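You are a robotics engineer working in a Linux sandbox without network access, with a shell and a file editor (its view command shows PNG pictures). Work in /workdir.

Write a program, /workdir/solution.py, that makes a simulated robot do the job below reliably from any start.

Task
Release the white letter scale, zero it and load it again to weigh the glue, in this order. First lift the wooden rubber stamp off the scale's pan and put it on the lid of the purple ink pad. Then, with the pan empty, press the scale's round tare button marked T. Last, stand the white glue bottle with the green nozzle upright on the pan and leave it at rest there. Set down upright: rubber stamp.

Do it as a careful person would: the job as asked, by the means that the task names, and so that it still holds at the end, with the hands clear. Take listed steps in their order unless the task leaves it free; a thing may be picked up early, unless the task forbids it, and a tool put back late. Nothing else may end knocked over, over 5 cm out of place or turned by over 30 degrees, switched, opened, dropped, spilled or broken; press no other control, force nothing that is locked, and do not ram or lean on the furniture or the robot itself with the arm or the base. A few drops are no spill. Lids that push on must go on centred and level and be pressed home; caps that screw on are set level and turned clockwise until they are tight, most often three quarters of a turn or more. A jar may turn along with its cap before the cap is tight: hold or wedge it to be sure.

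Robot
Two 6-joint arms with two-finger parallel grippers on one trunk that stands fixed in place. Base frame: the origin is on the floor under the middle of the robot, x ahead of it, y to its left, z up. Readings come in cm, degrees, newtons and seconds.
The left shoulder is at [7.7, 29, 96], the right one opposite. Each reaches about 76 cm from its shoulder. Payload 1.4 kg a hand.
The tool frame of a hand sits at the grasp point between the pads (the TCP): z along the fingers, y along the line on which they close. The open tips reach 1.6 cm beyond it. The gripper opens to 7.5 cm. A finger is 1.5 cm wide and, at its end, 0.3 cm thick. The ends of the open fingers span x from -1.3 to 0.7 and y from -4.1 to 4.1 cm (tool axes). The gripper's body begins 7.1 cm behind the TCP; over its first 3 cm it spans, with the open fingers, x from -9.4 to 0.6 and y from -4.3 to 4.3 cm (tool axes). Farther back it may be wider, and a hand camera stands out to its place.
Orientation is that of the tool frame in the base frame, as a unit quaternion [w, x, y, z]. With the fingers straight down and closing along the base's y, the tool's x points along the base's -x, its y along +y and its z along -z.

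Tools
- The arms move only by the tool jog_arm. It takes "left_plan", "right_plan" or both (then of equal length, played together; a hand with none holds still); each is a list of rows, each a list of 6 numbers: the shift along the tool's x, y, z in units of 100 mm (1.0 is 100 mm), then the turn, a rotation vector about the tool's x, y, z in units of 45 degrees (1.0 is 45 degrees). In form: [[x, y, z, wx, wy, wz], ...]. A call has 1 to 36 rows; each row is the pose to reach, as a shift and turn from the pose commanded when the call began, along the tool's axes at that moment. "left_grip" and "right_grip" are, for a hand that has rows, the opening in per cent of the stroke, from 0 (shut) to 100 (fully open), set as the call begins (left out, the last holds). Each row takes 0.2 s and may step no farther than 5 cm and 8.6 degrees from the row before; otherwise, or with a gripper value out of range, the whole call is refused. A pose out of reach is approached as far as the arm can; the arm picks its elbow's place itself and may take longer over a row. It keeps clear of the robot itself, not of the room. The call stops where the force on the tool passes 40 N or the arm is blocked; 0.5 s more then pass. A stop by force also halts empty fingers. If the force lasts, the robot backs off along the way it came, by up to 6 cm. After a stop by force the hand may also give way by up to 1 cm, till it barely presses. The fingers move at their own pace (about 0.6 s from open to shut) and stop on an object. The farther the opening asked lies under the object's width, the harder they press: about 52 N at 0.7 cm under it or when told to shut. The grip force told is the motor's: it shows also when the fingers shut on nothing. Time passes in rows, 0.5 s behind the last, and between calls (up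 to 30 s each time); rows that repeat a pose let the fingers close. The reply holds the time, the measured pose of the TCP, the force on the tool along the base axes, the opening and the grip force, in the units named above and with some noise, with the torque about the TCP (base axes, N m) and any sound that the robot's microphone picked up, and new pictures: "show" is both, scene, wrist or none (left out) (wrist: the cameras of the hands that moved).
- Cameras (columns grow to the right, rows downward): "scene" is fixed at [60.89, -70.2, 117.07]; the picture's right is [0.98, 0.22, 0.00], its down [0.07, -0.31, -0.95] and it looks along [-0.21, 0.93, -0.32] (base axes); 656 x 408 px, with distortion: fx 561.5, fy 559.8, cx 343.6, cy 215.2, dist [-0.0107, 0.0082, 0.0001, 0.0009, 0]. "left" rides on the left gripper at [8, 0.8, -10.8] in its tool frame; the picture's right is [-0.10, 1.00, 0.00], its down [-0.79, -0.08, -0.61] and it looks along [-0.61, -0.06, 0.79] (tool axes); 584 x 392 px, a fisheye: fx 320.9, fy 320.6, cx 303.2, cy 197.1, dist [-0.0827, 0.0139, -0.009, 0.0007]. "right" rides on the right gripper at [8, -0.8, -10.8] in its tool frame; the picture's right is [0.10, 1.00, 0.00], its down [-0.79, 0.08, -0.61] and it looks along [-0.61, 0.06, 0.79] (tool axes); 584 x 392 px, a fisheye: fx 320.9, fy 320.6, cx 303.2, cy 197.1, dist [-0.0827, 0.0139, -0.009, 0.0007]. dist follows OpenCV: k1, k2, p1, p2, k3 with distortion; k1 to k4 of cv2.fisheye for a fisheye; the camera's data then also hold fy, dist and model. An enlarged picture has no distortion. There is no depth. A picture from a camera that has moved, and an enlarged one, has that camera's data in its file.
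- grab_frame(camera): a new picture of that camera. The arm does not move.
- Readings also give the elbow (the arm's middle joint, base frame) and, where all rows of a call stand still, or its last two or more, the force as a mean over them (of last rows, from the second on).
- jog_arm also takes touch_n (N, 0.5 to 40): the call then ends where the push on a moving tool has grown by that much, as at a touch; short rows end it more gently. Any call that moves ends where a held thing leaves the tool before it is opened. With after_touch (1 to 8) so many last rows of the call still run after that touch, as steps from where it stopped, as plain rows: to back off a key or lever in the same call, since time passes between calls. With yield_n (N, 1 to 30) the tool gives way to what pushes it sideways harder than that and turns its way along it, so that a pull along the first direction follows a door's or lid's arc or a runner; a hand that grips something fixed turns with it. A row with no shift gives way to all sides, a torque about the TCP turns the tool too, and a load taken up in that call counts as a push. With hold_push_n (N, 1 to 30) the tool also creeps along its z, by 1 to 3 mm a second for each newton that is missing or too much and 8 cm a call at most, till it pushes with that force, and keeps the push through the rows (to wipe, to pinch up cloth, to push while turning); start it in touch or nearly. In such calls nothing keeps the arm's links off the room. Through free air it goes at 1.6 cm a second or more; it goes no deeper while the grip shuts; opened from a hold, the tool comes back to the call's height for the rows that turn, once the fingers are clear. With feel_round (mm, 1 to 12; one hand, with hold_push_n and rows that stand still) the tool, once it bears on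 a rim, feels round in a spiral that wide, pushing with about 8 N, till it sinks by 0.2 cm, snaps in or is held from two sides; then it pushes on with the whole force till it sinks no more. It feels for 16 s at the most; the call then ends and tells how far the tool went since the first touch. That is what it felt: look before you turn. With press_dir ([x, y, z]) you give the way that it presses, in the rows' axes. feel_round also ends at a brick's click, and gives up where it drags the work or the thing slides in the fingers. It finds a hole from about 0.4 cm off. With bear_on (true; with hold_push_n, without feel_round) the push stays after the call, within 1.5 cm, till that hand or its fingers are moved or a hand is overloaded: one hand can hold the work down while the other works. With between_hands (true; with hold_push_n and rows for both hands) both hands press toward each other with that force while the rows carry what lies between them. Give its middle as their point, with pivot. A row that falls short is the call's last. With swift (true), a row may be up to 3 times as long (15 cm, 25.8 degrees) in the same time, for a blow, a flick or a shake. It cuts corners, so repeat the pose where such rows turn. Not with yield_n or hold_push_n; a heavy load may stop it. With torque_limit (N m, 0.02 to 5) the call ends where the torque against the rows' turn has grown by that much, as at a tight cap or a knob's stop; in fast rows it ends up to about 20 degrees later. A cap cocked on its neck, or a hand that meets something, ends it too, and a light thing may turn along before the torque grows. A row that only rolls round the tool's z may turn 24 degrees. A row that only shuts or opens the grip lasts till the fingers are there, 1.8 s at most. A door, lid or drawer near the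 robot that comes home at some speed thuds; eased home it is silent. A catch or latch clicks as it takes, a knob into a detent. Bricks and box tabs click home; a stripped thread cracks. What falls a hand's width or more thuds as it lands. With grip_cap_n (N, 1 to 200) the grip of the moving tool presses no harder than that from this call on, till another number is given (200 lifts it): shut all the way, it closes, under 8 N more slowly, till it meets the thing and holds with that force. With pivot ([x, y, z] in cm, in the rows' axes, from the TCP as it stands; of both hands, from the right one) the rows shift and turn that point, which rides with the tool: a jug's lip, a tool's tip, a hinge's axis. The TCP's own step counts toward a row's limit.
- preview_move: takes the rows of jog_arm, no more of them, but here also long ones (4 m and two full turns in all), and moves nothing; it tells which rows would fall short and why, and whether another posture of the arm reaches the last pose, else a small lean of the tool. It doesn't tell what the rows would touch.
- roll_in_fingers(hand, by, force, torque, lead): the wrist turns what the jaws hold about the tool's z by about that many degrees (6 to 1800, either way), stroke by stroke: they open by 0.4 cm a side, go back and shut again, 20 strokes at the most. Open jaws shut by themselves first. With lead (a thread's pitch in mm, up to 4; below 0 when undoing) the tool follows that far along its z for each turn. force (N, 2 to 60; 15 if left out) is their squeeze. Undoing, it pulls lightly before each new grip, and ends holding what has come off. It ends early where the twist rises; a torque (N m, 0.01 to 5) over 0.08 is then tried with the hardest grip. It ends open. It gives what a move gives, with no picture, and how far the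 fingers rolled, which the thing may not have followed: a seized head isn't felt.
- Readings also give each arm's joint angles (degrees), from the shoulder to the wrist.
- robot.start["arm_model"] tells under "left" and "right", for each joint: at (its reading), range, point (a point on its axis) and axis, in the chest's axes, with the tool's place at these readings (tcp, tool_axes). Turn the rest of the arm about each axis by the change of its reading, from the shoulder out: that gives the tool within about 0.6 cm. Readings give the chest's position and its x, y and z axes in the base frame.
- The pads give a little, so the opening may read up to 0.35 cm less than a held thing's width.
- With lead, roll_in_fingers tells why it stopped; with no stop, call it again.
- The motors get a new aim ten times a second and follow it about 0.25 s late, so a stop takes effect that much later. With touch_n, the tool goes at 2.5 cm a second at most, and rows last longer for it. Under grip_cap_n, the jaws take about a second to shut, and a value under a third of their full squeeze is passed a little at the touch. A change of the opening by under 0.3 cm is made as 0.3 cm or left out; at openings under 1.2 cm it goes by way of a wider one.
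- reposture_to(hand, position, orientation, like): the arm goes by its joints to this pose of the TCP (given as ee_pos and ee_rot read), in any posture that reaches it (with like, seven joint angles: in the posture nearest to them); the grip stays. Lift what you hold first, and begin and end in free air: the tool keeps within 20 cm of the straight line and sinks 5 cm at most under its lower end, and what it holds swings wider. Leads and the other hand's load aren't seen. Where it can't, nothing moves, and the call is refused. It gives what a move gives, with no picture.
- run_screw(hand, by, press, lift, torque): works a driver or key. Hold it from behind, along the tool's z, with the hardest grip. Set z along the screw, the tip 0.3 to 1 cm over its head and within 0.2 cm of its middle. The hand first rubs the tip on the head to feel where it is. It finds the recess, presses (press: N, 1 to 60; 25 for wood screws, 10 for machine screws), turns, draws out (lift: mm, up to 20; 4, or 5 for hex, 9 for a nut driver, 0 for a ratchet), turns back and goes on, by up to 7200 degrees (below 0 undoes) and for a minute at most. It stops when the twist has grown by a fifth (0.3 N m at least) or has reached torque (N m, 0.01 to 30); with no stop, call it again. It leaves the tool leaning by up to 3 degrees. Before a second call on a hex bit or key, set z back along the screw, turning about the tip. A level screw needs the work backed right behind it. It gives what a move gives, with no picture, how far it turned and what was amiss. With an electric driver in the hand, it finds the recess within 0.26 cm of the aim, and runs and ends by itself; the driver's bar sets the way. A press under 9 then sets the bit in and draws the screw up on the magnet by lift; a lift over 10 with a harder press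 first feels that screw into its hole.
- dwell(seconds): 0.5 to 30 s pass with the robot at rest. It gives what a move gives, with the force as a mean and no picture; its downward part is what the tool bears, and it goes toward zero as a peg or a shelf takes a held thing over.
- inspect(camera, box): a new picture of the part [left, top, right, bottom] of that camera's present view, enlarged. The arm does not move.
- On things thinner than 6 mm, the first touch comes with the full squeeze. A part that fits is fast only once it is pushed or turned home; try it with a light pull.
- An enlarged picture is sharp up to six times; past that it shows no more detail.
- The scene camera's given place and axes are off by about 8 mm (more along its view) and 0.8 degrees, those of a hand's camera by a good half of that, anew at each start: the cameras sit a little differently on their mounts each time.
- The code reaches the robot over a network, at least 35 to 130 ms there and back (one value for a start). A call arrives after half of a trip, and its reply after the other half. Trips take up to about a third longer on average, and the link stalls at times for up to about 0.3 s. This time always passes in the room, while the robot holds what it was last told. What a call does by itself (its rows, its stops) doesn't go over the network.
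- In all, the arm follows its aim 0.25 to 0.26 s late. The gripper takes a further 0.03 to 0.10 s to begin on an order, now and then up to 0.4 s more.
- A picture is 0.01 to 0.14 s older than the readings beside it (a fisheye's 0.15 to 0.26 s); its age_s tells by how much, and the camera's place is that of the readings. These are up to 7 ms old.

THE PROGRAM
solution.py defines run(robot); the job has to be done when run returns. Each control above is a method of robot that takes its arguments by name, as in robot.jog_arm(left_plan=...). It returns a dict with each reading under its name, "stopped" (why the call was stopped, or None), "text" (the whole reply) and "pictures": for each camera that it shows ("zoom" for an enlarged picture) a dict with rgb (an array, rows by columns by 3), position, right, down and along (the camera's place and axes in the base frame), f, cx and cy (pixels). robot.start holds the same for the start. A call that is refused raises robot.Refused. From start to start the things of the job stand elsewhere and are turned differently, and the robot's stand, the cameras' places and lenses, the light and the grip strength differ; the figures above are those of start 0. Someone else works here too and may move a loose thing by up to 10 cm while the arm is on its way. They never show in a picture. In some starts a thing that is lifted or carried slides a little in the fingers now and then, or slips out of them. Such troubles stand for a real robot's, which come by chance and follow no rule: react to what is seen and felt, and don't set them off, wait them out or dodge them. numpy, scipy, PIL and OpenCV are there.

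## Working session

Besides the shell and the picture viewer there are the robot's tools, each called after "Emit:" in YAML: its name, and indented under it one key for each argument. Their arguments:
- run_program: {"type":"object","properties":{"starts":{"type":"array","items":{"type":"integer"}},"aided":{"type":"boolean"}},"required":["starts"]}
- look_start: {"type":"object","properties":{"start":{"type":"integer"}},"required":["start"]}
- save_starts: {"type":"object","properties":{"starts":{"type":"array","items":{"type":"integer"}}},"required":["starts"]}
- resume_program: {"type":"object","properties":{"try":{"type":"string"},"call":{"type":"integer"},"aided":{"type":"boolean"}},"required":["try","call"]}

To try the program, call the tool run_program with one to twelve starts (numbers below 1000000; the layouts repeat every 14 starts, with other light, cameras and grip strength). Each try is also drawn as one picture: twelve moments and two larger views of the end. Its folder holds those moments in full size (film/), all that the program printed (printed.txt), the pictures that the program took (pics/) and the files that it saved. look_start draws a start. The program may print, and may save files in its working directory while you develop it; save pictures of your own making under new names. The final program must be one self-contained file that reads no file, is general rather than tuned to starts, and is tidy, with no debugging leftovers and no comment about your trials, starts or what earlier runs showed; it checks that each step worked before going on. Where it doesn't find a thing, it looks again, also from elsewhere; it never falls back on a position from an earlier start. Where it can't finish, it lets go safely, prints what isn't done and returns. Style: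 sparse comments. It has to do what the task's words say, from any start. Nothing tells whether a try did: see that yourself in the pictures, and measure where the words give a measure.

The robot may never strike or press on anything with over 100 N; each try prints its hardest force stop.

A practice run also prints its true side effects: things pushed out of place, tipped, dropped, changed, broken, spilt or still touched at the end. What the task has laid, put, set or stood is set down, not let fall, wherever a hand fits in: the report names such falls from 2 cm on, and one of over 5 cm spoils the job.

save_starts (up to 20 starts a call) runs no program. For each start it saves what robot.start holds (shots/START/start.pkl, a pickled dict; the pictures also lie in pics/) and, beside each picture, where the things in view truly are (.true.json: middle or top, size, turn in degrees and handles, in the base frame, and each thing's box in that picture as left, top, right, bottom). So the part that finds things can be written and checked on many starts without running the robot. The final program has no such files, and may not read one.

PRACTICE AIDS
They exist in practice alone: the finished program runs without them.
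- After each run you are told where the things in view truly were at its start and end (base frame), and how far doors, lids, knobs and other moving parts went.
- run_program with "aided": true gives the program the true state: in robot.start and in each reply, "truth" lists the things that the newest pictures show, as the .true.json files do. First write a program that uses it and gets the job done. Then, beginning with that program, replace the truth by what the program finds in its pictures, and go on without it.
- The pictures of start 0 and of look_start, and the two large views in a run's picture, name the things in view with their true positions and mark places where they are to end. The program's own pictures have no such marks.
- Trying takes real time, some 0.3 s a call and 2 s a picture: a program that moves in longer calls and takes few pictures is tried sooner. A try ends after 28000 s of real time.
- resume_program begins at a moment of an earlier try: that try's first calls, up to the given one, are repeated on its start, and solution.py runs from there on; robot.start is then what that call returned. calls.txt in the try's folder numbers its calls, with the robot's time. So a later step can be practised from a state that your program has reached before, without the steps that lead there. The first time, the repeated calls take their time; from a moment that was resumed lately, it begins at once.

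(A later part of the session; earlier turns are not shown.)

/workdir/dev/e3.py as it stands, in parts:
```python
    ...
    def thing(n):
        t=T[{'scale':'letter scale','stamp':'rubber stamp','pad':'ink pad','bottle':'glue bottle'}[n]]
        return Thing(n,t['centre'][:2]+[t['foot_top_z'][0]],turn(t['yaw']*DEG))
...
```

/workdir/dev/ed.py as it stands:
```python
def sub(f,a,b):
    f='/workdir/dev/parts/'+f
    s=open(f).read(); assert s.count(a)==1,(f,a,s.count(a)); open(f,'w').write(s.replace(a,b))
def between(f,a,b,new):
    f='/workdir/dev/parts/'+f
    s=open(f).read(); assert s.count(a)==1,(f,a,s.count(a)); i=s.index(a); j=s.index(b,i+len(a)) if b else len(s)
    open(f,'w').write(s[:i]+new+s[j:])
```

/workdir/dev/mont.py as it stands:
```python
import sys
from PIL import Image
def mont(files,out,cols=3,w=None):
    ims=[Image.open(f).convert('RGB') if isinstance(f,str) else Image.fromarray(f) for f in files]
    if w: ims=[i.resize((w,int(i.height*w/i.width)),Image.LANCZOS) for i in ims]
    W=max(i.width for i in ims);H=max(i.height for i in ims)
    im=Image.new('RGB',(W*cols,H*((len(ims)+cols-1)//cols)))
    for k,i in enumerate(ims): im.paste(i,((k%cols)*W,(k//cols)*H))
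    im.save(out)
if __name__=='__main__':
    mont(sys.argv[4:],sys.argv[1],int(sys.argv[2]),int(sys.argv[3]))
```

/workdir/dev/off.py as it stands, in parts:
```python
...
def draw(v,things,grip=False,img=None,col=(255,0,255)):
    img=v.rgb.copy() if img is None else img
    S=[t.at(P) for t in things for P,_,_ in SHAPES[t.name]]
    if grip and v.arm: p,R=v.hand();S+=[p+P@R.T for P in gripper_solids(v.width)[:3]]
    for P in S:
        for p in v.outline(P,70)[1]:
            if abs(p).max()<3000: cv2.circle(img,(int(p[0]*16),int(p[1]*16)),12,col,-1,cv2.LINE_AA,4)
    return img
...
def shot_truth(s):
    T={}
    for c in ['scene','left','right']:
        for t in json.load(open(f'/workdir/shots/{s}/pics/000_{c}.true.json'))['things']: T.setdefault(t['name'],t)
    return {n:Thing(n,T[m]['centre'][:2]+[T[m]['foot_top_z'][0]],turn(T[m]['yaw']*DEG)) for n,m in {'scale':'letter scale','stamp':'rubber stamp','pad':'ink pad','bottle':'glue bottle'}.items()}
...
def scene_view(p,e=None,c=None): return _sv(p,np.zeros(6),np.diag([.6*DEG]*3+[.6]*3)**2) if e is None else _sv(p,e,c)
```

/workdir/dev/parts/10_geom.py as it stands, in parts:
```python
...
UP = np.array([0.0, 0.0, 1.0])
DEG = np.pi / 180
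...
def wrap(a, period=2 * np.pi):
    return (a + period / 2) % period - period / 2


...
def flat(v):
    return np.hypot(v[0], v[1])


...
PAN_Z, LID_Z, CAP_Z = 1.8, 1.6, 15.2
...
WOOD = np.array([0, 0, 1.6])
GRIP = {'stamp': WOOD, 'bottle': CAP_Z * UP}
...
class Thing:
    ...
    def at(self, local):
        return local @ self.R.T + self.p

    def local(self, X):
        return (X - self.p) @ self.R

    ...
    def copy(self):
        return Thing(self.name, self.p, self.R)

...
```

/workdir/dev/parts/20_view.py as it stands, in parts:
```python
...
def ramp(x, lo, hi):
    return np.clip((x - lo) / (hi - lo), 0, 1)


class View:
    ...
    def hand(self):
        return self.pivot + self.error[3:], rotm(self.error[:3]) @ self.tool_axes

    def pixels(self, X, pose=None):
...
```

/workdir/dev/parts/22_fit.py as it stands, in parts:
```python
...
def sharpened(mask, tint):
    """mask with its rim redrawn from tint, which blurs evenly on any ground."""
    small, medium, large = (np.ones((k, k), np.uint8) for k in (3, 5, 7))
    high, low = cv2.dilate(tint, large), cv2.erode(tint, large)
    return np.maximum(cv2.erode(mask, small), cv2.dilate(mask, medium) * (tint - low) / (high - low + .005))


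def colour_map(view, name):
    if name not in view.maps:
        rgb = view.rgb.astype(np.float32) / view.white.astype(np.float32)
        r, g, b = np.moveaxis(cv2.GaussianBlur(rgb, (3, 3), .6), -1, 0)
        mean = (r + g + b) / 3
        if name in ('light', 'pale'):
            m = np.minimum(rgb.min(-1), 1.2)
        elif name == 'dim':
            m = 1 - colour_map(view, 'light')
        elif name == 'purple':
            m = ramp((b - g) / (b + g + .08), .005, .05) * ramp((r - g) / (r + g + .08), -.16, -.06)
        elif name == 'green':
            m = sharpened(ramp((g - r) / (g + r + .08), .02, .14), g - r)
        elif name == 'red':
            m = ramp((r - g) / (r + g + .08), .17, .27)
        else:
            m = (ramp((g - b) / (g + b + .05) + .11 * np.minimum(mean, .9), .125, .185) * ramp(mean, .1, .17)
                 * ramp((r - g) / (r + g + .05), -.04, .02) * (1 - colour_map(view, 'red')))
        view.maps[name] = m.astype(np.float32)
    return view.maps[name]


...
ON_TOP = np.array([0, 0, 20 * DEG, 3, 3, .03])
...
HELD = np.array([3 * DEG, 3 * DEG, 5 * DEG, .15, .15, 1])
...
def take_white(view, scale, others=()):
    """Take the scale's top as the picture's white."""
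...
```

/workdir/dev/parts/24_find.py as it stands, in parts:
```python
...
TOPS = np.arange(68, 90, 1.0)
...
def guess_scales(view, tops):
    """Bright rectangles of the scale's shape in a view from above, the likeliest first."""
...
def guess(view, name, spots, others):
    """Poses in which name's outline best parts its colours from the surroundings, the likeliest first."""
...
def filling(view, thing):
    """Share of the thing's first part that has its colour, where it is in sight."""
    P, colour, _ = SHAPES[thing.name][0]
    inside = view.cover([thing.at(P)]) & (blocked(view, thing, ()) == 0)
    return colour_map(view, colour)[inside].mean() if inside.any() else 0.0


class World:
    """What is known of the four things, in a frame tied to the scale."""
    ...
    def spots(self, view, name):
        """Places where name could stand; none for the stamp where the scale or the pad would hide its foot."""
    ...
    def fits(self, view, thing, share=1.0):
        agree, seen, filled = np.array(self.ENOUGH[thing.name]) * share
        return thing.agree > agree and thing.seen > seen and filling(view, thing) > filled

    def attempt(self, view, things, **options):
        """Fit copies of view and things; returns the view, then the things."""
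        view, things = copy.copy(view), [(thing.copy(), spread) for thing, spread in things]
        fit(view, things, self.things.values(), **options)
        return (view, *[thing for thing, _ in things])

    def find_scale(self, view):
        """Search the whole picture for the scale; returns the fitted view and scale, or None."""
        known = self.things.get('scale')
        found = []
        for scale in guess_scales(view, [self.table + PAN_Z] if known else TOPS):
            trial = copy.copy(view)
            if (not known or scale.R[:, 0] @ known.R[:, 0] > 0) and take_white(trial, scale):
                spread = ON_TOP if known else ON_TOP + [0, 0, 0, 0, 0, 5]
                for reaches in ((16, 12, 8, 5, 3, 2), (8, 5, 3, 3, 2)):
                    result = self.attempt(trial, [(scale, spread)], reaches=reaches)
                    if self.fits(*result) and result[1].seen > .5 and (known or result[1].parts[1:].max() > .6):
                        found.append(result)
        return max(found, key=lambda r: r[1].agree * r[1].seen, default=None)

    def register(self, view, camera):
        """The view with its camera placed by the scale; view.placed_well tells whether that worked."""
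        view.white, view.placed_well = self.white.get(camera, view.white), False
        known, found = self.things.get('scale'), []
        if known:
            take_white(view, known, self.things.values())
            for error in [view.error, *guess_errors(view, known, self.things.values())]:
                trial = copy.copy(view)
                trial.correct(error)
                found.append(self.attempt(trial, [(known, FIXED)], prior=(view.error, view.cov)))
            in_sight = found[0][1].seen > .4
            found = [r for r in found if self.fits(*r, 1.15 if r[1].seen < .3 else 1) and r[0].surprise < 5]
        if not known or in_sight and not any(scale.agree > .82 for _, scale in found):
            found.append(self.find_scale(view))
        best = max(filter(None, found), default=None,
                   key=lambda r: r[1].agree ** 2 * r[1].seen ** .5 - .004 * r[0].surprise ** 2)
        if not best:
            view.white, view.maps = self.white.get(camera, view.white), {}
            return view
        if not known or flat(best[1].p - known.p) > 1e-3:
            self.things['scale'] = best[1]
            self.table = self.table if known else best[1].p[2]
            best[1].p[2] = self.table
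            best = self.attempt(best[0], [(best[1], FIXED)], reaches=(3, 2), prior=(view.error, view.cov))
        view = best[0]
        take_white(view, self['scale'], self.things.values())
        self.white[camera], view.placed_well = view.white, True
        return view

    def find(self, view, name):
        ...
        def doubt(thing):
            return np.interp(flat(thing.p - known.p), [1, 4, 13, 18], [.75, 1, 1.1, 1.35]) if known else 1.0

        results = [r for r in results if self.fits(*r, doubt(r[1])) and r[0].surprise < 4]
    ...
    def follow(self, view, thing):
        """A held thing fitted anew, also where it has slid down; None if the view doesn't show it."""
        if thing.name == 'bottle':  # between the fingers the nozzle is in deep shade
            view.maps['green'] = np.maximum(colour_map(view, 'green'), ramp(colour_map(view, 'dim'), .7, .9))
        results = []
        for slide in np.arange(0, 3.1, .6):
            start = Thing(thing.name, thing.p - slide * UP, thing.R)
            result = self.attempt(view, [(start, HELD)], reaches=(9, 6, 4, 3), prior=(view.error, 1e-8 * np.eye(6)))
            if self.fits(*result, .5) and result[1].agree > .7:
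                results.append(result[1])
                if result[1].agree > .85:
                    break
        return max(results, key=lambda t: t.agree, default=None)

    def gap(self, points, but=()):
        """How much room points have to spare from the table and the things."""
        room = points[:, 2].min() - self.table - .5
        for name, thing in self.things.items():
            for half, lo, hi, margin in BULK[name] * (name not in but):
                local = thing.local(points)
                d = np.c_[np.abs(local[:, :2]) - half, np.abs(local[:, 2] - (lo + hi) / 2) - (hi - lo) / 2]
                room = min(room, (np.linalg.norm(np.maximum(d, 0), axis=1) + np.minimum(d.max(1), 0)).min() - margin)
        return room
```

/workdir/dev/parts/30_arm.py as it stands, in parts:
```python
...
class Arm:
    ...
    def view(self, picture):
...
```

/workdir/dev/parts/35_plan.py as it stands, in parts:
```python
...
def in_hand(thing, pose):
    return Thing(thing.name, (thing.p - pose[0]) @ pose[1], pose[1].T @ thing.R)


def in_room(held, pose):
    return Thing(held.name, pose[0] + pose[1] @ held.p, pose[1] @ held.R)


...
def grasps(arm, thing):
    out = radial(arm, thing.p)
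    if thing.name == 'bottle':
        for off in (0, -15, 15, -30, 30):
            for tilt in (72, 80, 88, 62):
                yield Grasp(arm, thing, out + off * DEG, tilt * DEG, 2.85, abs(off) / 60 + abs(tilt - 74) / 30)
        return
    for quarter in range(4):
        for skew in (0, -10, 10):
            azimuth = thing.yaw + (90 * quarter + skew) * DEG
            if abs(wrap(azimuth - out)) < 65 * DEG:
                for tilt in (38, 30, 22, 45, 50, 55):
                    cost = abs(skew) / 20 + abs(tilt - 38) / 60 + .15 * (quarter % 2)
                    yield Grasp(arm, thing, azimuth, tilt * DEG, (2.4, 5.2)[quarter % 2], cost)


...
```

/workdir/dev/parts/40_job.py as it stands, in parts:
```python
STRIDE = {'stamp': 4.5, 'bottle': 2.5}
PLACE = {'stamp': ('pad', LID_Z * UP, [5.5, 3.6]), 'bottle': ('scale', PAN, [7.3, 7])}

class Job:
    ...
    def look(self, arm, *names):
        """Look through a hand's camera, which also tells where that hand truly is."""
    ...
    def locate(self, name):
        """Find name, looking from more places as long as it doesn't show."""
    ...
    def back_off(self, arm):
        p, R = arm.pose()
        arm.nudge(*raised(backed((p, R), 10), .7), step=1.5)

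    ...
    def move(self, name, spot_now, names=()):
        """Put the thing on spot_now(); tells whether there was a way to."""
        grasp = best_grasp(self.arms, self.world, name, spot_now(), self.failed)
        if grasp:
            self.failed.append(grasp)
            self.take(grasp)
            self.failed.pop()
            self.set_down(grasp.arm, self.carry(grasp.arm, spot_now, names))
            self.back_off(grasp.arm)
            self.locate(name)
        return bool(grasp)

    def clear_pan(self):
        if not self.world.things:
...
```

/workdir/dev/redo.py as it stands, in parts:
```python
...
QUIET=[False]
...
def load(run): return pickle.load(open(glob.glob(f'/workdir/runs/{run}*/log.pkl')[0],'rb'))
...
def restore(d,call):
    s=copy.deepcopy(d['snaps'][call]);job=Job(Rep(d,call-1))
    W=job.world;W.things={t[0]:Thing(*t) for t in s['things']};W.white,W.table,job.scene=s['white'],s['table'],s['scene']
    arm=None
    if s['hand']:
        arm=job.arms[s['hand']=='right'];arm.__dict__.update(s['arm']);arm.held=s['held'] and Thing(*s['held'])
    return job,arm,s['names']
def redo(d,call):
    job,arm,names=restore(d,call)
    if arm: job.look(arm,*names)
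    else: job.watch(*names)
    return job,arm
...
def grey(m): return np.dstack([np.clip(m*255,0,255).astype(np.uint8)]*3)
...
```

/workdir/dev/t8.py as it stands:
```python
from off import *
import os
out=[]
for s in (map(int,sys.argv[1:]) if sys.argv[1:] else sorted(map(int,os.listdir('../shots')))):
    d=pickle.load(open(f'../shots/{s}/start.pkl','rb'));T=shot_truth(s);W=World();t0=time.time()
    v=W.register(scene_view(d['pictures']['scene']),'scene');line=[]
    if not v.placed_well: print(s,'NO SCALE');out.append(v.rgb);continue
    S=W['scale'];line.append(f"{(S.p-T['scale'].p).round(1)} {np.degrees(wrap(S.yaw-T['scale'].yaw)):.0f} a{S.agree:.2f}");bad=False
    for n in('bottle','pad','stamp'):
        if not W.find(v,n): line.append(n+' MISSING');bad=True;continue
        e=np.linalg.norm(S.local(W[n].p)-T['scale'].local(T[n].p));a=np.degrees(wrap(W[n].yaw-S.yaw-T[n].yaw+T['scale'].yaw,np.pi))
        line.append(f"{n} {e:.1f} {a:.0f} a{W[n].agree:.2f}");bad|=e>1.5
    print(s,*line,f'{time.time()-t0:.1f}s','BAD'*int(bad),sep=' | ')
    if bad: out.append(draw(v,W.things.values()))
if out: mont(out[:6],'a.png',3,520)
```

```bash
cd /workdir/dev; export OMP_NUM_THREADS=1; python - <<'E'
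from ed import *
between('24_find.py',"        results = []\n        for slide in","    def gap(",'''        results, camera = [], (view.error, 1e-8 * np.eye(6))
        for slide in (0, -.4, *np.arange(.4, 3, .4)):
            start = Thing(thing.name, thing.p - slide * UP, thing.R)
            fitted, seen = self.attempt(view, [(start, HELD)], reaches=(9, 6, 4, 3), prior=camera)
            if self.fits(fitted, seen, .5) and seen.agree > .7:
                results.append(seen)
                if seen.agree > .93:
                    break
        return max(results, key=lambda t: t.parts[0] - .06 * abs(t.p[2] - thing.p[2]), default=None)

''')
sub('35_plan.py',"""            if abs(wrap(azimuth - out)) < 65 * DEG:
                for tilt in (38, 30, 22, 45, 50, 55):
                    cost = abs(skew) / 20 + abs(tilt - 38) / 60 + .15 * (quarter % 2)
""","""            off = wrap(azimuth - out) / DEG
            if abs(off) < 65:
                for tilt in (38, 30, 22, 45, 50, 55):
                    cost = abs(skew) / 20 + abs(tilt - 38) / 60 + (off / 95) ** 2 + .15 * (quarter % 2)
""")
sub('40_job.py',"""            self.back_off(grasp.arm)
            self.locate(name)
""","""            self.back_off(grasp.arm)
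            self.look(grasp.arm, *names, name)
            if name not in self.seen:
                self.locate(name)
""")
sub('40_job.py',"('pad', LID_Z * UP, [5.5, 3.6])","('pad', LID_Z * UP, [5.7, 3.8])")
E
cat > w6.py <<'E'
from redo import *
import re
QUIET[0]=True
for f in sorted(sum([glob.glob(f'/workdir/runs/{a}*/notes.txt') for a in sys.argv[1:]],[])):
    run=f.split('/')[3];d=load(run);line=[];held=None
    for call in sorted(d['snaps']):
        if not d['snaps'][call]['held']:
            if d['snaps'][call]['hand']: held=None
            continue
        job,arm,names=restore(d,call)
        if held is None: held=arm.held;line.append('| '+held.name)
        job.look(arm);v=job.view;t=job.world.follow(v,in_room(held,v.hand()))
        if not t: line.append('X');continue
        sh=in_hand(t,v.hand()).at(GRIP[t.name])-held.at(GRIP[t.name])
        if np.linalg.norm(sh)>.3: held.p+=sh;line.append(f'{(v.hand()[1]@sh)[2]:.1f}')
        else: line.append('.')
    print(run,*line,flush=True)
E
(python w6.py 012 > /tmp/a.txt &  python w6.py 010 011 > /tmp/b.txt; wait); cat /tmp/a.txt /tmp/b.txt
```

```text
012_start30 | stamp . . . . . . . . | bottle . . . . . . . . . .
012_start31 | stamp . . . . . . . . . . | bottle . . . . . . . . . . . . .
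012_start32 | stamp . . . . . . -0.6 . . . | bottle . . . . . . . . . . .
012_start33 | stamp . . . . . . . . | bottle . . . . . . . . . . .
012_start35 | stamp . . . . . . . | bottle . . . . . . -0.6 0.4 . . . . .
012_start37 | stamp . . . . . . . . | bottle . . . . . . . . . . .
012_start38 | stamp . . . . . . . . | bottle . . . . . . . . . . . .
012_start40 | stamp . . . . . . . . | stamp . . | bottle . . . . . . . . . . . .
012_start41 | stamp . . . . . . | bottle . . . . . . . . . . .
012_start42 | stamp . . . . . . . | stamp . . . . | bottle . . . . . . . . . . .
010_start22 | stamp . . . . . . | bottle . . | bottle . . . . . . . . . . . .
010_start24 | stamp . . . . . . . . . | bottle . . . . . . . . . .
010_start25 | stamp . . . . . . . | bottle 0.3 . . . . . . . . . . . .
010_start26 | stamp . . -1.4 . . . . . . . . | bottle . . . . . . . . . . .
010_start27 | stamp . . . . . . | bottle 0.5 . . . . . . . . . . .
010_start28 | stamp . . . . . . . | bottle 0.5 . . . . . . . . . . .
011_start29 | stamp . . . . . | bottle . . . . . . . . . . .
011_start34 | stamp . . . . . | stamp . . . . . . . . | bottle 0.4 . . . . . . . . . . .
011_start36 | stamp . . . . . . | bottle . . . . . . . . . 0.4 .
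011_start39 | stamp . . . . . . | bottle . . . . . . . . . . .
```

Emit:
save_starts:
  starts: [200,201,202,203,204,205,206,207,208,209,210,211,212,213,214,215,216,217,218,219]

```text
shots/200: start.pkl, pics/000_scene.true.json, pics/000_right.true.json, pics/000_left.true.json
shots/201: start.pkl, pics/000_scene.true.json, pics/000_right.true.json, pics/000_left.true.json
shots/202: start.pkl, pics/000_scene.true.json, pics/000_right.true.json, pics/000_left.true.json
shots/203: start.pkl, pics/000_scene.true.json, pics/000_right.true.json, pics/000_left.true.json
shots/204: start.pkl, pics/000_scene.true.json, pics/000_right.true.json, pics/000_left.true.json
shots/205: start.pkl, pics/000_scene.true.json, pics/000_right.true.json, pics/000_left.true.json
shots/206: start.pkl, pics/000_scene.true.json, pics/000_right.true.json, pics/000_left.true.json
shots/207: start.pkl, pics/000_scene.true.json, pics/000_right.true.json, pics/000_left.true.json
shots/208: start.pkl, pics/000_scene.true.json, pics/000_right.true.json, pics/000_left.true.json
shots/209: start.pkl, pics/000_scene.true.json, pics/000_right.true.json, pics/000_left.true.json
shots/210: start.pkl, pics/000_scene.true.json, pics/000_right.true.json, pics/000_left.true.json
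shots/211: start.pkl, pics/000_scene.true.json, pics/000_right.true.json, pics/000_left.true.json
shots/212: start.pkl, pics/000_scene.true.json, pics/000_right.true.json, pics/000_left.true.json
shots/213: start.pkl, pics/000_scene.true.json, pics/000_right.true.json, pics/000_left.true.json
shots/214: start.pkl, pics/000_scene.true.json, pics/000_right.true.json, pics/000_left.true.json
shots/215: start.pkl, pics/000_scene.true.json, pics/000_right.true.json, pics/000_left.true.json
shots/216: start.pkl, pics/000_scene.true.json, pics/000_right.true.json, pics/000_left.true.json
shots/217: start.pkl, pics/000_scene.true.json, pics/000_right.true.json, pics/000_left.true.json
shots/218: start.pkl, pics/000_scene.true.json, pics/000_right.true.json, pics/000_left.true.json
shots/219: start.pkl, pics/000_scene.true.json, pics/000_right.true.json, pics/000_left.true.json
```

Emit:
save_starts:
  starts: [220,221,222,223,224,225,226,227,228,229,230,231,232,233,234,235,236,237,238,239]

```text
shots/220: start.pkl, pics/000_scene.true.json, pics/000_right.true.json, pics/000_left.true.json
shots/221: start.pkl, pics/000_scene.true.json, pics/000_right.true.json, pics/000_left.true.json
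shots/222: start.pkl, pics/000_scene.true.json, pics/000_right.true.json, pics/000_left.true.json
shots/223: start.pkl, pics/000_scene.true.json, pics/000_right.true.json, pics/000_left.true.json
shots/224: start.pkl, pics/000_scene.true.json, pics/000_right.true.json, pics/000_left.true.json
shots/225: start.pkl, pics/000_scene.true.json, pics/000_right.true.json, pics/000_left.true.json
shots/226: start.pkl, pics/000_scene.true.json, pics/000_right.true.json, pics/000_left.true.json
shots/227: start.pkl, pics/000_scene.true.json, pics/000_right.true.json, pics/000_left.true.json
shots/228: start.pkl, pics/000_scene.true.json, pics/000_right.true.json, pics/000_left.true.json
shots/229: start.pkl, pics/000_scene.true.json, pics/000_right.true.json, pics/000_left.true.json
shots/230: start.pkl, pics/000_scene.true.json, pics/000_right.true.json, pics/000_left.true.json
shots/231: start.pkl, pics/000_scene.true.json, pics/000_right.true.json, pics/000_left.true.json
shots/232: start.pkl, pics/000_scene.true.json, pics/000_right.true.json, pics/000_left.true.json
shots/233: start.pkl, pics/000_scene.true.json, pics/000_right.true.json, pics/000_left.true.json
shots/234: start.pkl, pics/000_scene.true.json, pics/000_right.true.json, pics/000_left.true.json
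shots/235: start.pkl, pics/000_scene.true.json, pics/000_right.true.json, pics/000_left.true.json
shots/236: start.pkl, pics/000_scene.true.json, pics/000_right.true.json, pics/000_left.true.json
shots/237: start.pkl, pics/000_scene.true.json, pics/000_right.true.json, pics/000_left.true.json
shots/238: start.pkl, pics/000_scene.true.json, pics/000_right.true.json, pics/000_left.true.json
shots/239: start.pkl, pics/000_scene.true.json, pics/000_right.true.json, pics/000_left.true.json
```

```bash
cd /workdir/dev; export OMP_NUM_THREADS=1; python t8.py $(seq 200 239) 2>&1 | grep -E 'BAD|NO SCALE|Error' | cut -c1-200
```

```text
204 | [-1.5  1.1  0.6] 0 a0.93 | bottle 0.1 1 a0.94 | pad 0.2 -0 a1.00 | stamp MISSING | 1.6s | BAD
215 NO SCALE
218 | [-0.4  0.9 -0.7] 0 a0.93 | bottle 0.3 2 a0.93 | pad 0.5 -0 a0.95 | stamp MISSING | 1.7s | BAD
226 | [ 1.9 -0.6 -0.2] -0 a0.92 | bottle 0.2 -2 a0.84 | pad MISSING | stamp 45.3 -53 a0.73 | 1.5s | BAD
231 | [1.3 1.2 0.2] -0 a0.74 | bottle 0.4 -1 a0.83 | pad 0.1 0 a0.83 | stamp MISSING | 1.6s | BAD
```

View /workdir/dev/a.png

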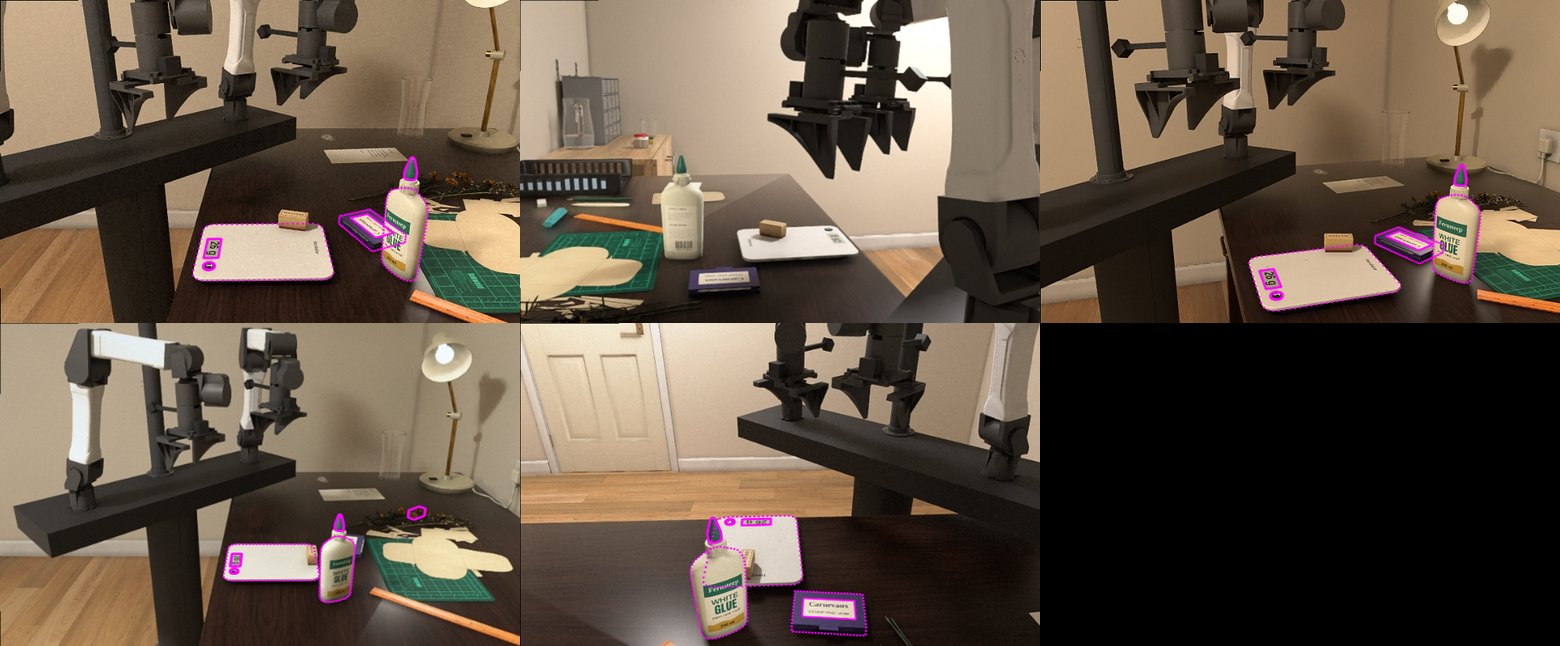

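```bash
cd /workdir/dev; export OMP_NUM_THREADS=1; cat off.py | head -30; cat > w7.py <<'E'
from off import *
out=[]
for s in (204,218):
    d=pickle.load(open(f'../shots/{s}/start.pkl','rb'));T=shot_truth(s);W=World()
    v=W.register(scene_view(d['pictures']['scene']),'scene');S=W['scale']
    t=Thing('stamp',S.at(T['scale'].local(T['stamp'].p)),S.R@T['scale'].R.T@T['stamp'].R)
    v2,t2=W.attempt(v,[(t,ON_TOP)],reaches=(8,5,3,3));print(s,v.white,t2.agree,t2.seen,filling(v2,t2),t2.p-t.p)
    print([ (g.p-t.p).round(1) for g in guess(v,'stamp',W.spots(v,'stamp'),W.things.values())])
    u,w=v.pixels(t.at(WOOD)).astype(int);print(v.rgb[w,u],v.rgb[w-8,u],v.rgb[w+5,u])
    out+=[im[w-40:w+40,u-50:u+50] for im in (v.rgb,grey(colour_map(v,'wood')))]
s=215
d=pickle.load(open(f'../shots/{s}/start.pkl','rb'));T=shot_truth(s);W=World();v=scene_view(d['pictures']['scene'])
print(T['scale'].p,v.c)
for sc in guess_scales(v,TOPS):
    tr=copy.copy(v);ok=take_white(tr,sc)
    for reaches in ((16, 12, 8, 5, 3, 2), (8, 5, 3, 3, 2)):
        v2,t=W.attempt(tr,[(sc,ON_TOP+[0,0,0,0,0,5])],reaches=reaches);print(sc.p,np.degrees(sc.yaw).round(),'->',t.p,np.degrees(t.yaw).round(),round(t.agree,2),t.parts,round(filling(v2,t),2))
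v2,t=W.attempt(tr,[(T['scale'],ON_TOP+[0,0,0,0,0,5])],reaches=(16,12,8,5,3,2));print('true',t.p,t.agree,t.parts)
u,w=v.pixels(t.p).astype(int)
out+=[im[w-70:w+70,u-100:u+100] for im in (draw(v2,[t]),grey(colour_map(v2,'light')))]
mont(out,'a.png',3,450)
E
python w7.py
```

```text
import glob,pickle,json,sys,time
import numpy as np
np.set_printoptions(precision=2,suppress=True,linewidth=170)
exec(''.join(open(f).read() for f in sorted(glob.glob('/workdir/dev/parts/[123]*.py'))))
from mont import mont
def note(*a): print(*[f'{x:.2f}' if isinstance(x,(float,np.floating)) else x for x in a])
class Fake:
    def __init__(s,start): s.start=start
def draw(v,things,grip=False,img=None,col=(255,0,255)):
    img=v.rgb.copy() if img is None else img
    S=[t.at(P) for t in things for P,_,_ in SHAPES[t.name]]
    if grip and v.arm: p,R=v.hand();S+=[p+P@R.T for P in gripper_solids(v.width)[:3]]
    for P in S:
        for p in v.outline(P,70)[1]:
            if abs(p).max()<3000: cv2.circle(img,(int(p[0]*16),int(p[1]*16)),12,col,-1,cv2.LINE_AA,4)
    return img
def logs():
    for f in sorted(glob.glob('/workdir/runs/004_start*/log.pkl')): yield int(f.split('start')[1].split('/')[0]),pickle.load(open(f,'rb'))
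def setq(a,l):
    a.loosen(np.abs(l['q']-a.q).max()+.1);a.q=l['q'];a.width=l['width']
def shot_truth(s):
    T={}
    for c in ['scene','left','right']:
        for t in json.load(open(f'/workdir/shots/{s}/pics/000_{c}.true.json'))['things']: T.setdefault(t['name'],t)
    return {n:Thing(n,T[m]['centre'][:2]+[T[m]['foot_top_z'][0]],turn(T[m]['yaw']*DEG)) for n,m in {'scale':'letter scale','stamp':'rubber stamp','pad':'ink pad','bottle':'glue bottle'}.items()}
def load(run):
    return pickle.load(open(glob.glob(f'/workdir/runs/{run}*/log.pkl')[0],'rb'))
def pics(d,calls):
    out=[]
    for c in calls:
204 [228.  210.5 187. ] 0.5 1.0 0.95639384 [ 0.16 -0.14  0.  ]
[array([-0.2,  0.4,  0. ]), array([-11. , -17. ,  -1.8]), array([-3.2,  2.8, -1.8])]
[190 148  94] [227 183 133] [176 135  82]Traceback (most recent call last):
  File "/workdir/dev/w7.py", line 10, in <module>
    out+=[im[w-40:w+40,u-50:u+50] for im in (v.rgb,grey(colour_map(v,'wood')))]
                                                   ^^^^
NameError: name 'grey' is not defined
```

View /workdir/dev/a.png

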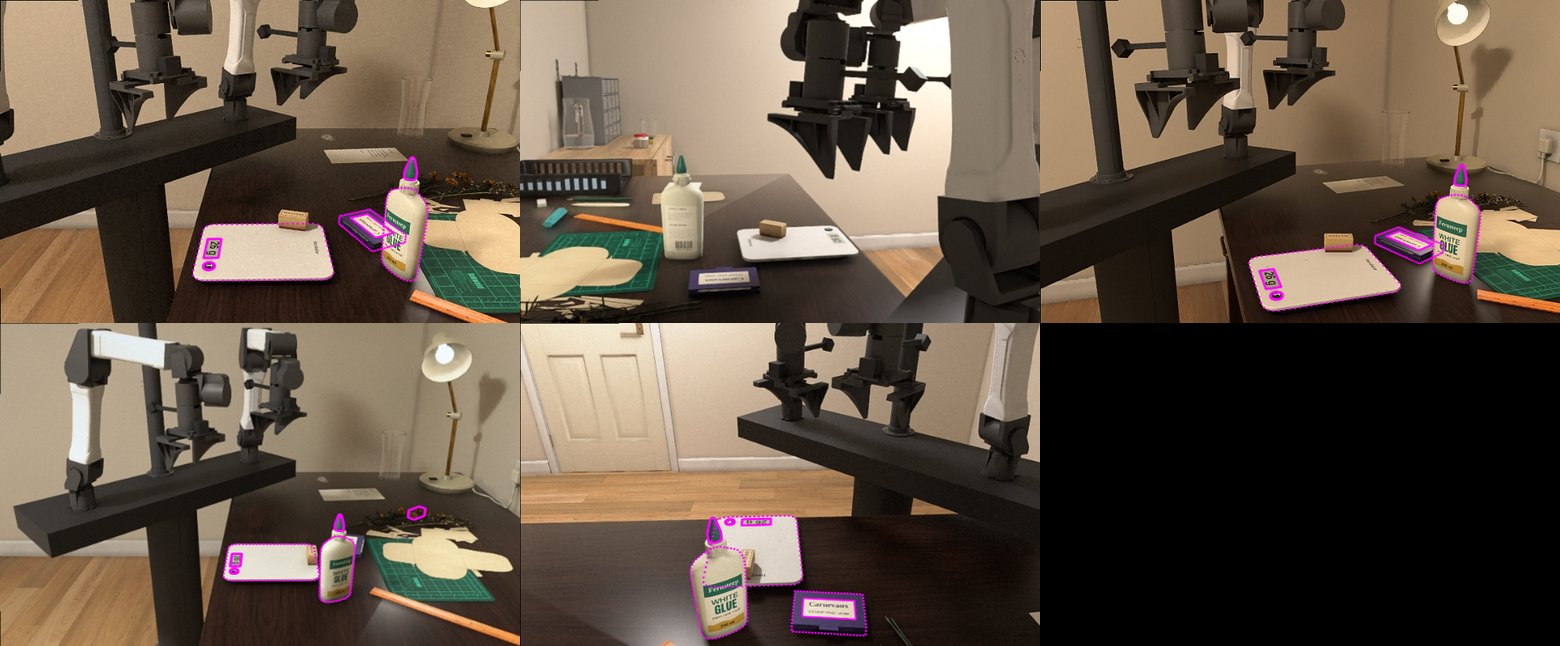

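```bash
cd /workdir/dev; export OMP_NUM_THREADS=1; echo "def grey(m): return np.dstack([np.clip(m*255,0,255).astype(np.uint8)]*3)" >> off.py; rm a.png; python w7.py
```

```text
204 [228.  210.5 187. ] 0.5 1.0 0.95639384 [ 0.16 -0.14  0.  ]
[array([-0.2,  0.4,  0. ]), array([-11. , -17. ,  -1.8]), array([-3.2,  2.8, -1.8])]
[190 148  94] [227 183 133] [176 135  82]
218 [216. 191. 162.] 0.5142857142857142 1.0 0.9498181 [ 0.09 -0.28  0.  ]
[array([0., 0., 0.]), array([-3. ,  3.6, -1.8]), array([18.6,  5.4, -1.8])]
[182 137  79] [212 170 123] [169 127  73]
[48.1 -1.4 76. ] [  2.54  68.67 108.22]
[48.47 -0.79 74.2 ] 132.0 -> [50.15 -3.69 75.54] 134.0 0.71 [0.88 0.14 0.  ] 0.86
[48.47 -0.79 74.2 ] 132.0 -> [50.11 -3.65 75.7 ] 134.0 0.72 [0.89 0.14 0.  ] 0.86
[48.47 -0.79 74.2 ] -48.0 -> [50.14 -3.73 75.9 ] -46.0 0.8 [0.88 0.5  0.56] 0.87
[48.47 -0.79 74.2 ] -48.0 -> [49.8  -3.07 75.06] -45.0 0.62 [0.66 0.61 0.25] 0.85
[ 63.39 -14.87  66.2 ] 42.0 -> [ 62.85 -14.28  67.61] 45.0 0.46 [0.51 0.21 0.38] 0.8
[ 63.39 -14.87  66.2 ] 42.0 -> [ 62.75 -14.17  67.68] 45.0 0.47 [0.51 0.29 0.38] 0.8
[ 63.39 -14.87  66.2 ] -138.0 -> [ 62.21 -13.56  67.9 ] -136.0 0.41 [0.52 0.   0.  ] 0.8
[ 63.39 -14.87  66.2 ] -138.0 -> [ 65.89 -17.42  66.31] -135.0 0.31 [0.4 0.  0. ] 0.81
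[ 58.7  -13.37  67.2 ] 135.0 -> [ 56.41 -10.88  68.21] 133.0 0.61 [0.76 0.11 0.  ] 0.86
[ 58.7  -13.37  67.2 ] 135.0 -> [ 58.48 -13.25  67.89] 133.0 0.42 [0.53 0.07 0.  ] 0.87
[ 58.7  -13.37  67.2 ] -45.0 -> [ 56.03 -10.45  68.68] -46.0 0.6 [0.76 0.   0.  ] 0.88
[ 58.7  -13.37  67.2 ] -45.0 -> [ 58.24 -12.96  67.66] -47.0 0.41 [0.52 0.   0.  ] 0.89
[42.66  5.82 78.2 ] 132.0 -> [42.66  5.31 78.51] 132.0 0.38 [0.47 0.07 0.  ] 0.77
[42.66  5.82 78.2 ] 132.0 -> [42.66  5.3  78.49] 132.0 0.38 [0.47 0.07 0.  ] 0.77
[42.66  5.82 78.2 ] -48.0 -> [42.62  5.4  78.56] -47.0 0.42 [0.48 0.32 0.  ] 0.78
[42.66  5.82 78.2 ] -48.0 -> [42.64  5.38 78.58] -47.0 0.42 [0.47 0.32 0.  ] 0.78
true [50.1  -3.81 75.91] 0.7941176470588235 [0.87 0.54 0.5 ]
```

View /workdir/dev/a.png

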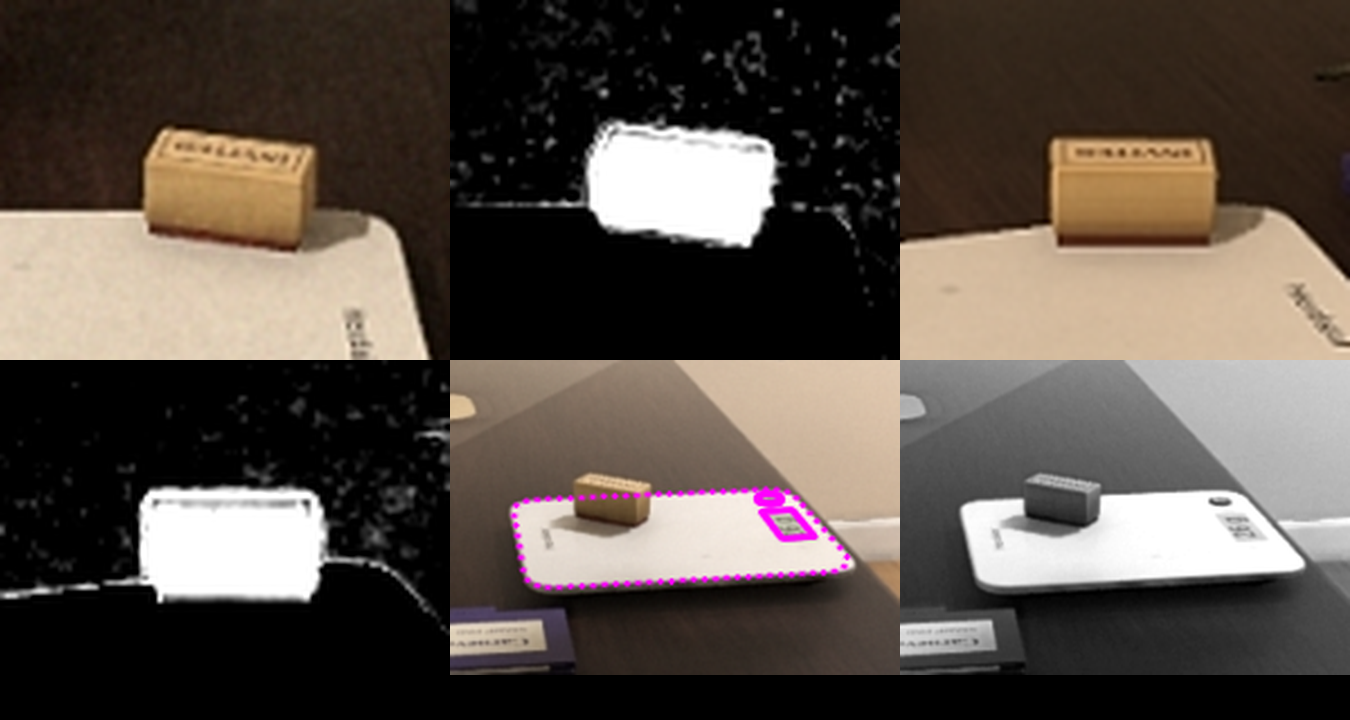

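```bash
cd /workdir/dev; export OMP_NUM_THREADS=1; cat > w8.py <<'E'
from redo import *
import re,off
QUIET[0]=True
rows=[]
for f in sorted(sum([glob.glob(f'/workdir/runs/{a}*/notes.txt') for a in sys.argv[1:]],[])):
    run=f.split('/')[3];d=load(run);line=[]
    for call in sorted(d['snaps']):
        s=d['snaps'][call]
        if 'stamp' in s['names'] and s['hand']:
            job,arm=redo(d,call);t=job.world.things.get('stamp')
            line.append((f'{t.agree:.2f}'+('' if t.upright else 'L')) if 'stamp' in job.seen else 'NONE')
            if 'stamp' in job.seen: rows.append(t.agree)
    print(run[4:],*line,flush=True)
print(np.mean(rows))
E
(python w8.py 012 > /tmp/a.txt &  python w8.py 010 011 > /tmp/b.txt; wait); cat /tmp/a.txt /tmp/b.txt >/tmp/old.txt
python - <<'E'
from ed import *
sub('22_fit.py',"""            m = (ramp((g - b) / (g + b + .05) + .11 * np.minimum(mean, .9), .125, .185) * ramp(mean, .1, .17)
                 * ramp((r - g) / (r + g + .05), -.04, .02) * (1 - colour_map(view, 'red')))
""","""            m = (ramp((g - b) / (g + b + .05) + .11 * np.minimum(mean, .9), .125, .185) * ramp(mean, .1, .17)
                 * ramp((r - g) / (r + g + .05), -.04, .02) * (1 - colour_map(view, 'red')))
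            m = m if view.arm else sharpened(m, g - b)
""")
sub('24_find.py',"result[1].parts[1:].max() > .6","result[1].parts[1:].sum() > .7")
sub('24_find.py',"""            return np.interp(flat(thing.p - known.p), [1, 4, 13, 18], [.75, 1, 1.1, 1.35]) if known else 1.0
""","""            if known:
                return np.interp(flat(thing.p - known.p), [1, 4, 13, 18], [.75, 1, 1.1, 1.35])
            return 1.4 if name == 'stamp' and flat(thing.p - self['scale'].p) > 15 else 1.0
""")
E
cat /tmp/old.txt;  (python t8.py $(seq 200 239) > /tmp/a.txt & python t8.py $(seq 0 19) > /tmp/b.txt; wait); cat /tmp/a.txt /tmp/b.txt | grep -E 'BAD|NO SCALE|Error' | cut -c1-200; cat /tmp/a.txt /tmp/b.txt | grep -o 'stamp [^|]*' | awk '{print $4}' | sort | tr '\n' ' '
```

```text
start30 0.87 0.91 0.91 0.97 1.00 0.99 0.87
start31 0.77 0.98 0.90 0.87 1.00 1.00 0.76
start32 0.97 0.91 0.99 0.69
start33 0.90 0.96 1.00 0.74
start35 0.86 NONE 0.87 1.00 1.00 1.00 0.67
start37 0.90 0.81 0.81 0.56
start38 0.94 0.83 0.86 0.83 1.00 0.86 0.73
start40 0.96 1.00 1.00 0.96 0.97 0.94 0.93 0.91 0.90
start41 0.86 0.99 0.90 0.84
start42 1.00 1.00 1.00 0.84 0.86 1.00 0.87 0.69 1.00
0.9002161772653575
start22 0.89 1.00 1.00 0.90
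start24 0.90 1.00 1.00 0.70
start25 0.71 0.66 0.73 0.86
start26 0.77 1.00 1.00 0.64
start27 0.81 0.89 0.84 0.77
start28 0.86 1.00 0.91 0.69
start29 0.97 1.00 1.00 0.63
start34 0.94 0.97 0.97 0.99 0.99 0.93 1.00 1.00 0.79
start36 0.86 0.97 1.00 0.89
start39 0.80 0.76 0.91 0.87
0.8834920634920634
226 | [ 1.9 -0.6 -0.2] -0 a0.92 | bottle 0.2 -2 a0.84 | pad MISSING | stamp 0.3 4 a0.89 | 1.6s | BAD
231 | [1.3 1.2 0.2] -0 a0.74 | bottle 0.4 -1 a0.83 | pad 0.1 0 a0.83 | stamp MISSING | 1.6s | BAD
5 | [ 1.1 -2.1  0.6] -1 a0.87 | bottle 0.5 10 a0.95 | pad 1.5 1 a0.85 | stamp 0.3 -1 a0.94 | 1.5s | BAD
11 | [-0.2 -3.8 -2. ] -0 a0.91 | bottle 1.7 -11 a0.66 | pad 1.2 2 a0.62 | stamp 0.2 -0 a0.99 | 1.8s | BAD
17 | [-0.4 -2.  -0.1] -1 a0.88 | bottle 0.4 1 a0.85 | pad 1.7 -1 a0.93 | stamp 0.3 -1 a0.94 | 1.5s | BAD
18 | [0.4 0.6 0.8] -1 a0.88 | bottle 0.3 1 a0.85 | pad MISSING | stamp 0.1 -1 a0.97 | 1.7s | BAD
 a0.79 a0.83 a0.83 a0.83 a0.84 a0.86 a0.87 a0.87 a0.87 a0.89 a0.89 a0.89 a0.89 a0.89 a0.91 a0.91 a0.91 a0.93 a0.93 a0.94 a0.94 a0.94 a0.94 a0.94 a0.94 a0.94 a0.94 a0.94 a0.94 a0.95 a0.95 a0.96 a0.96 a0.96 a0.96 a0.96 a0.97 a0.97 a0.97 a0.97 a0.97 a0.98 a0.99 a0.99 a0.99 a0.99 a0.99 a0.99 a0.99 a0.99 a0.99 a0.99 a1.00 a1.00 a1.00 a1.00 a1.00 a1.00 a1.00 
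```

```bash
cd /workdir/dev; export OMP_NUM_THREADS=1; python - <<'E'
from ed import *
sub('22_fit.py',"m = m if view.arm else sharpened(m, g - b)","m = sharpened(m, g - b)")
E
(python w8.py 012 > /tmp/a.txt &  python w8.py 010 011 > /tmp/b.txt; wait); cat /tmp/a.txt /tmp/b.txt;  (python w6.py 012 > /tmp/a.txt &  python w6.py 010 011 > /tmp/b.txt; wait); cat /tmp/a.txt /tmp/b.txt | sed 's/| bottle.*//'
```

```text
start30 0.99 1.00 1.00 1.00 0.97 0.94 0.93
start31 0.91 1.00 1.00 0.93 0.99 1.00 0.96
start32 0.96 0.91 0.99 0.70
start33 0.99 1.00 0.94 0.97
start35 1.00 NONE 0.93 0.99 0.99 1.00 0.91
start37 0.99 0.76 0.83 0.63
start38 0.97 1.00 1.00 0.99 0.97 0.84 0.73
start40 0.99 1.00 1.00 0.94 0.97 0.83 0.89 0.89 0.90
start41 0.96 0.99 0.90 0.91
start42 1.00 1.00 0.97 0.96 0.93 0.97 0.87 0.70 0.94
0.9358313817330213
start22 0.97 0.96 0.99 0.84
start24 0.99 1.00 0.99 0.94
start25 0.99 1.00 0.79 0.84
start26 0.99 0.99 1.00 0.87
start27 0.96 0.94 0.83 0.90
start28 0.99 1.00 1.00 0.94
start29 0.83 1.00 0.99 0.97
start34 0.99 0.97 0.97 0.99 0.97 1.00 1.00 0.99 0.97
start36 0.97 0.99 1.00 0.84
start39 0.97 1.00 0.99 0.84
0.9536507936507935
012_start30 | stamp . . . . . . . . 
012_start31 | stamp . . . . . . . . . . 
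012_start32 | stamp . . . . . . -0.7 . . . 
012_start33 | stamp . . . . . . . . 
012_start35 | stamp . . . . . . . 
012_start37 | stamp . . . . . . . . 
012_start38 | stamp . . . . . . . . 
012_start40 | stamp . . . . . . . . | stamp . . 
012_start41 | stamp . . . . . . 
012_start42 | stamp . . . . . . . | stamp . . . . 
010_start22 | stamp . . . . . . 
010_start24 | stamp . . . . . . . . . 
010_start25 | stamp . . . . . . . 
010_start26 | stamp . . -1.4 . . . . . . . . 
010_start27 | stamp . . . . . . 
010_start28 | stamp . . . . . . . 
011_start29 | stamp . . . . . 
011_start34 | stamp . . . . . | stamp . . . . . . . . 
011_start36 | stamp . . . . . . 
011_start39 | stamp . . . . . . 
```

```bash
cd /workdir/dev; export OMP_NUM_THREADS=1; cat > w5.py <<'E'
from redo import *
QUIET[0]=True
out=[]
for run,idx in (('012_start37',(1,3)),('012_start38',(6,)),('012_start32',(3,)),('012_start42',(7,))):
    d=load(run);calls=[c for c in sorted(d['snaps']) if 'stamp' in d['snaps'][c]['names'] and d['snaps'][c]['hand']]
    for i in idx:
        job,arm=redo(d,calls[i]);v=job.view;t=job.world['stamp'];u,w=v.pixels(t.at(WOOD)).astype(int);w=max(w,80)
        out+=[im[w-80:w+80,u-90:u+90] for im in (draw(v,[t]),grey(colour_map(v,'wood')))]
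mont(out[::2]+out[1::2],'a.png',5,300)
E
rm a.png; python w5.py
```

```text
(no output)
```

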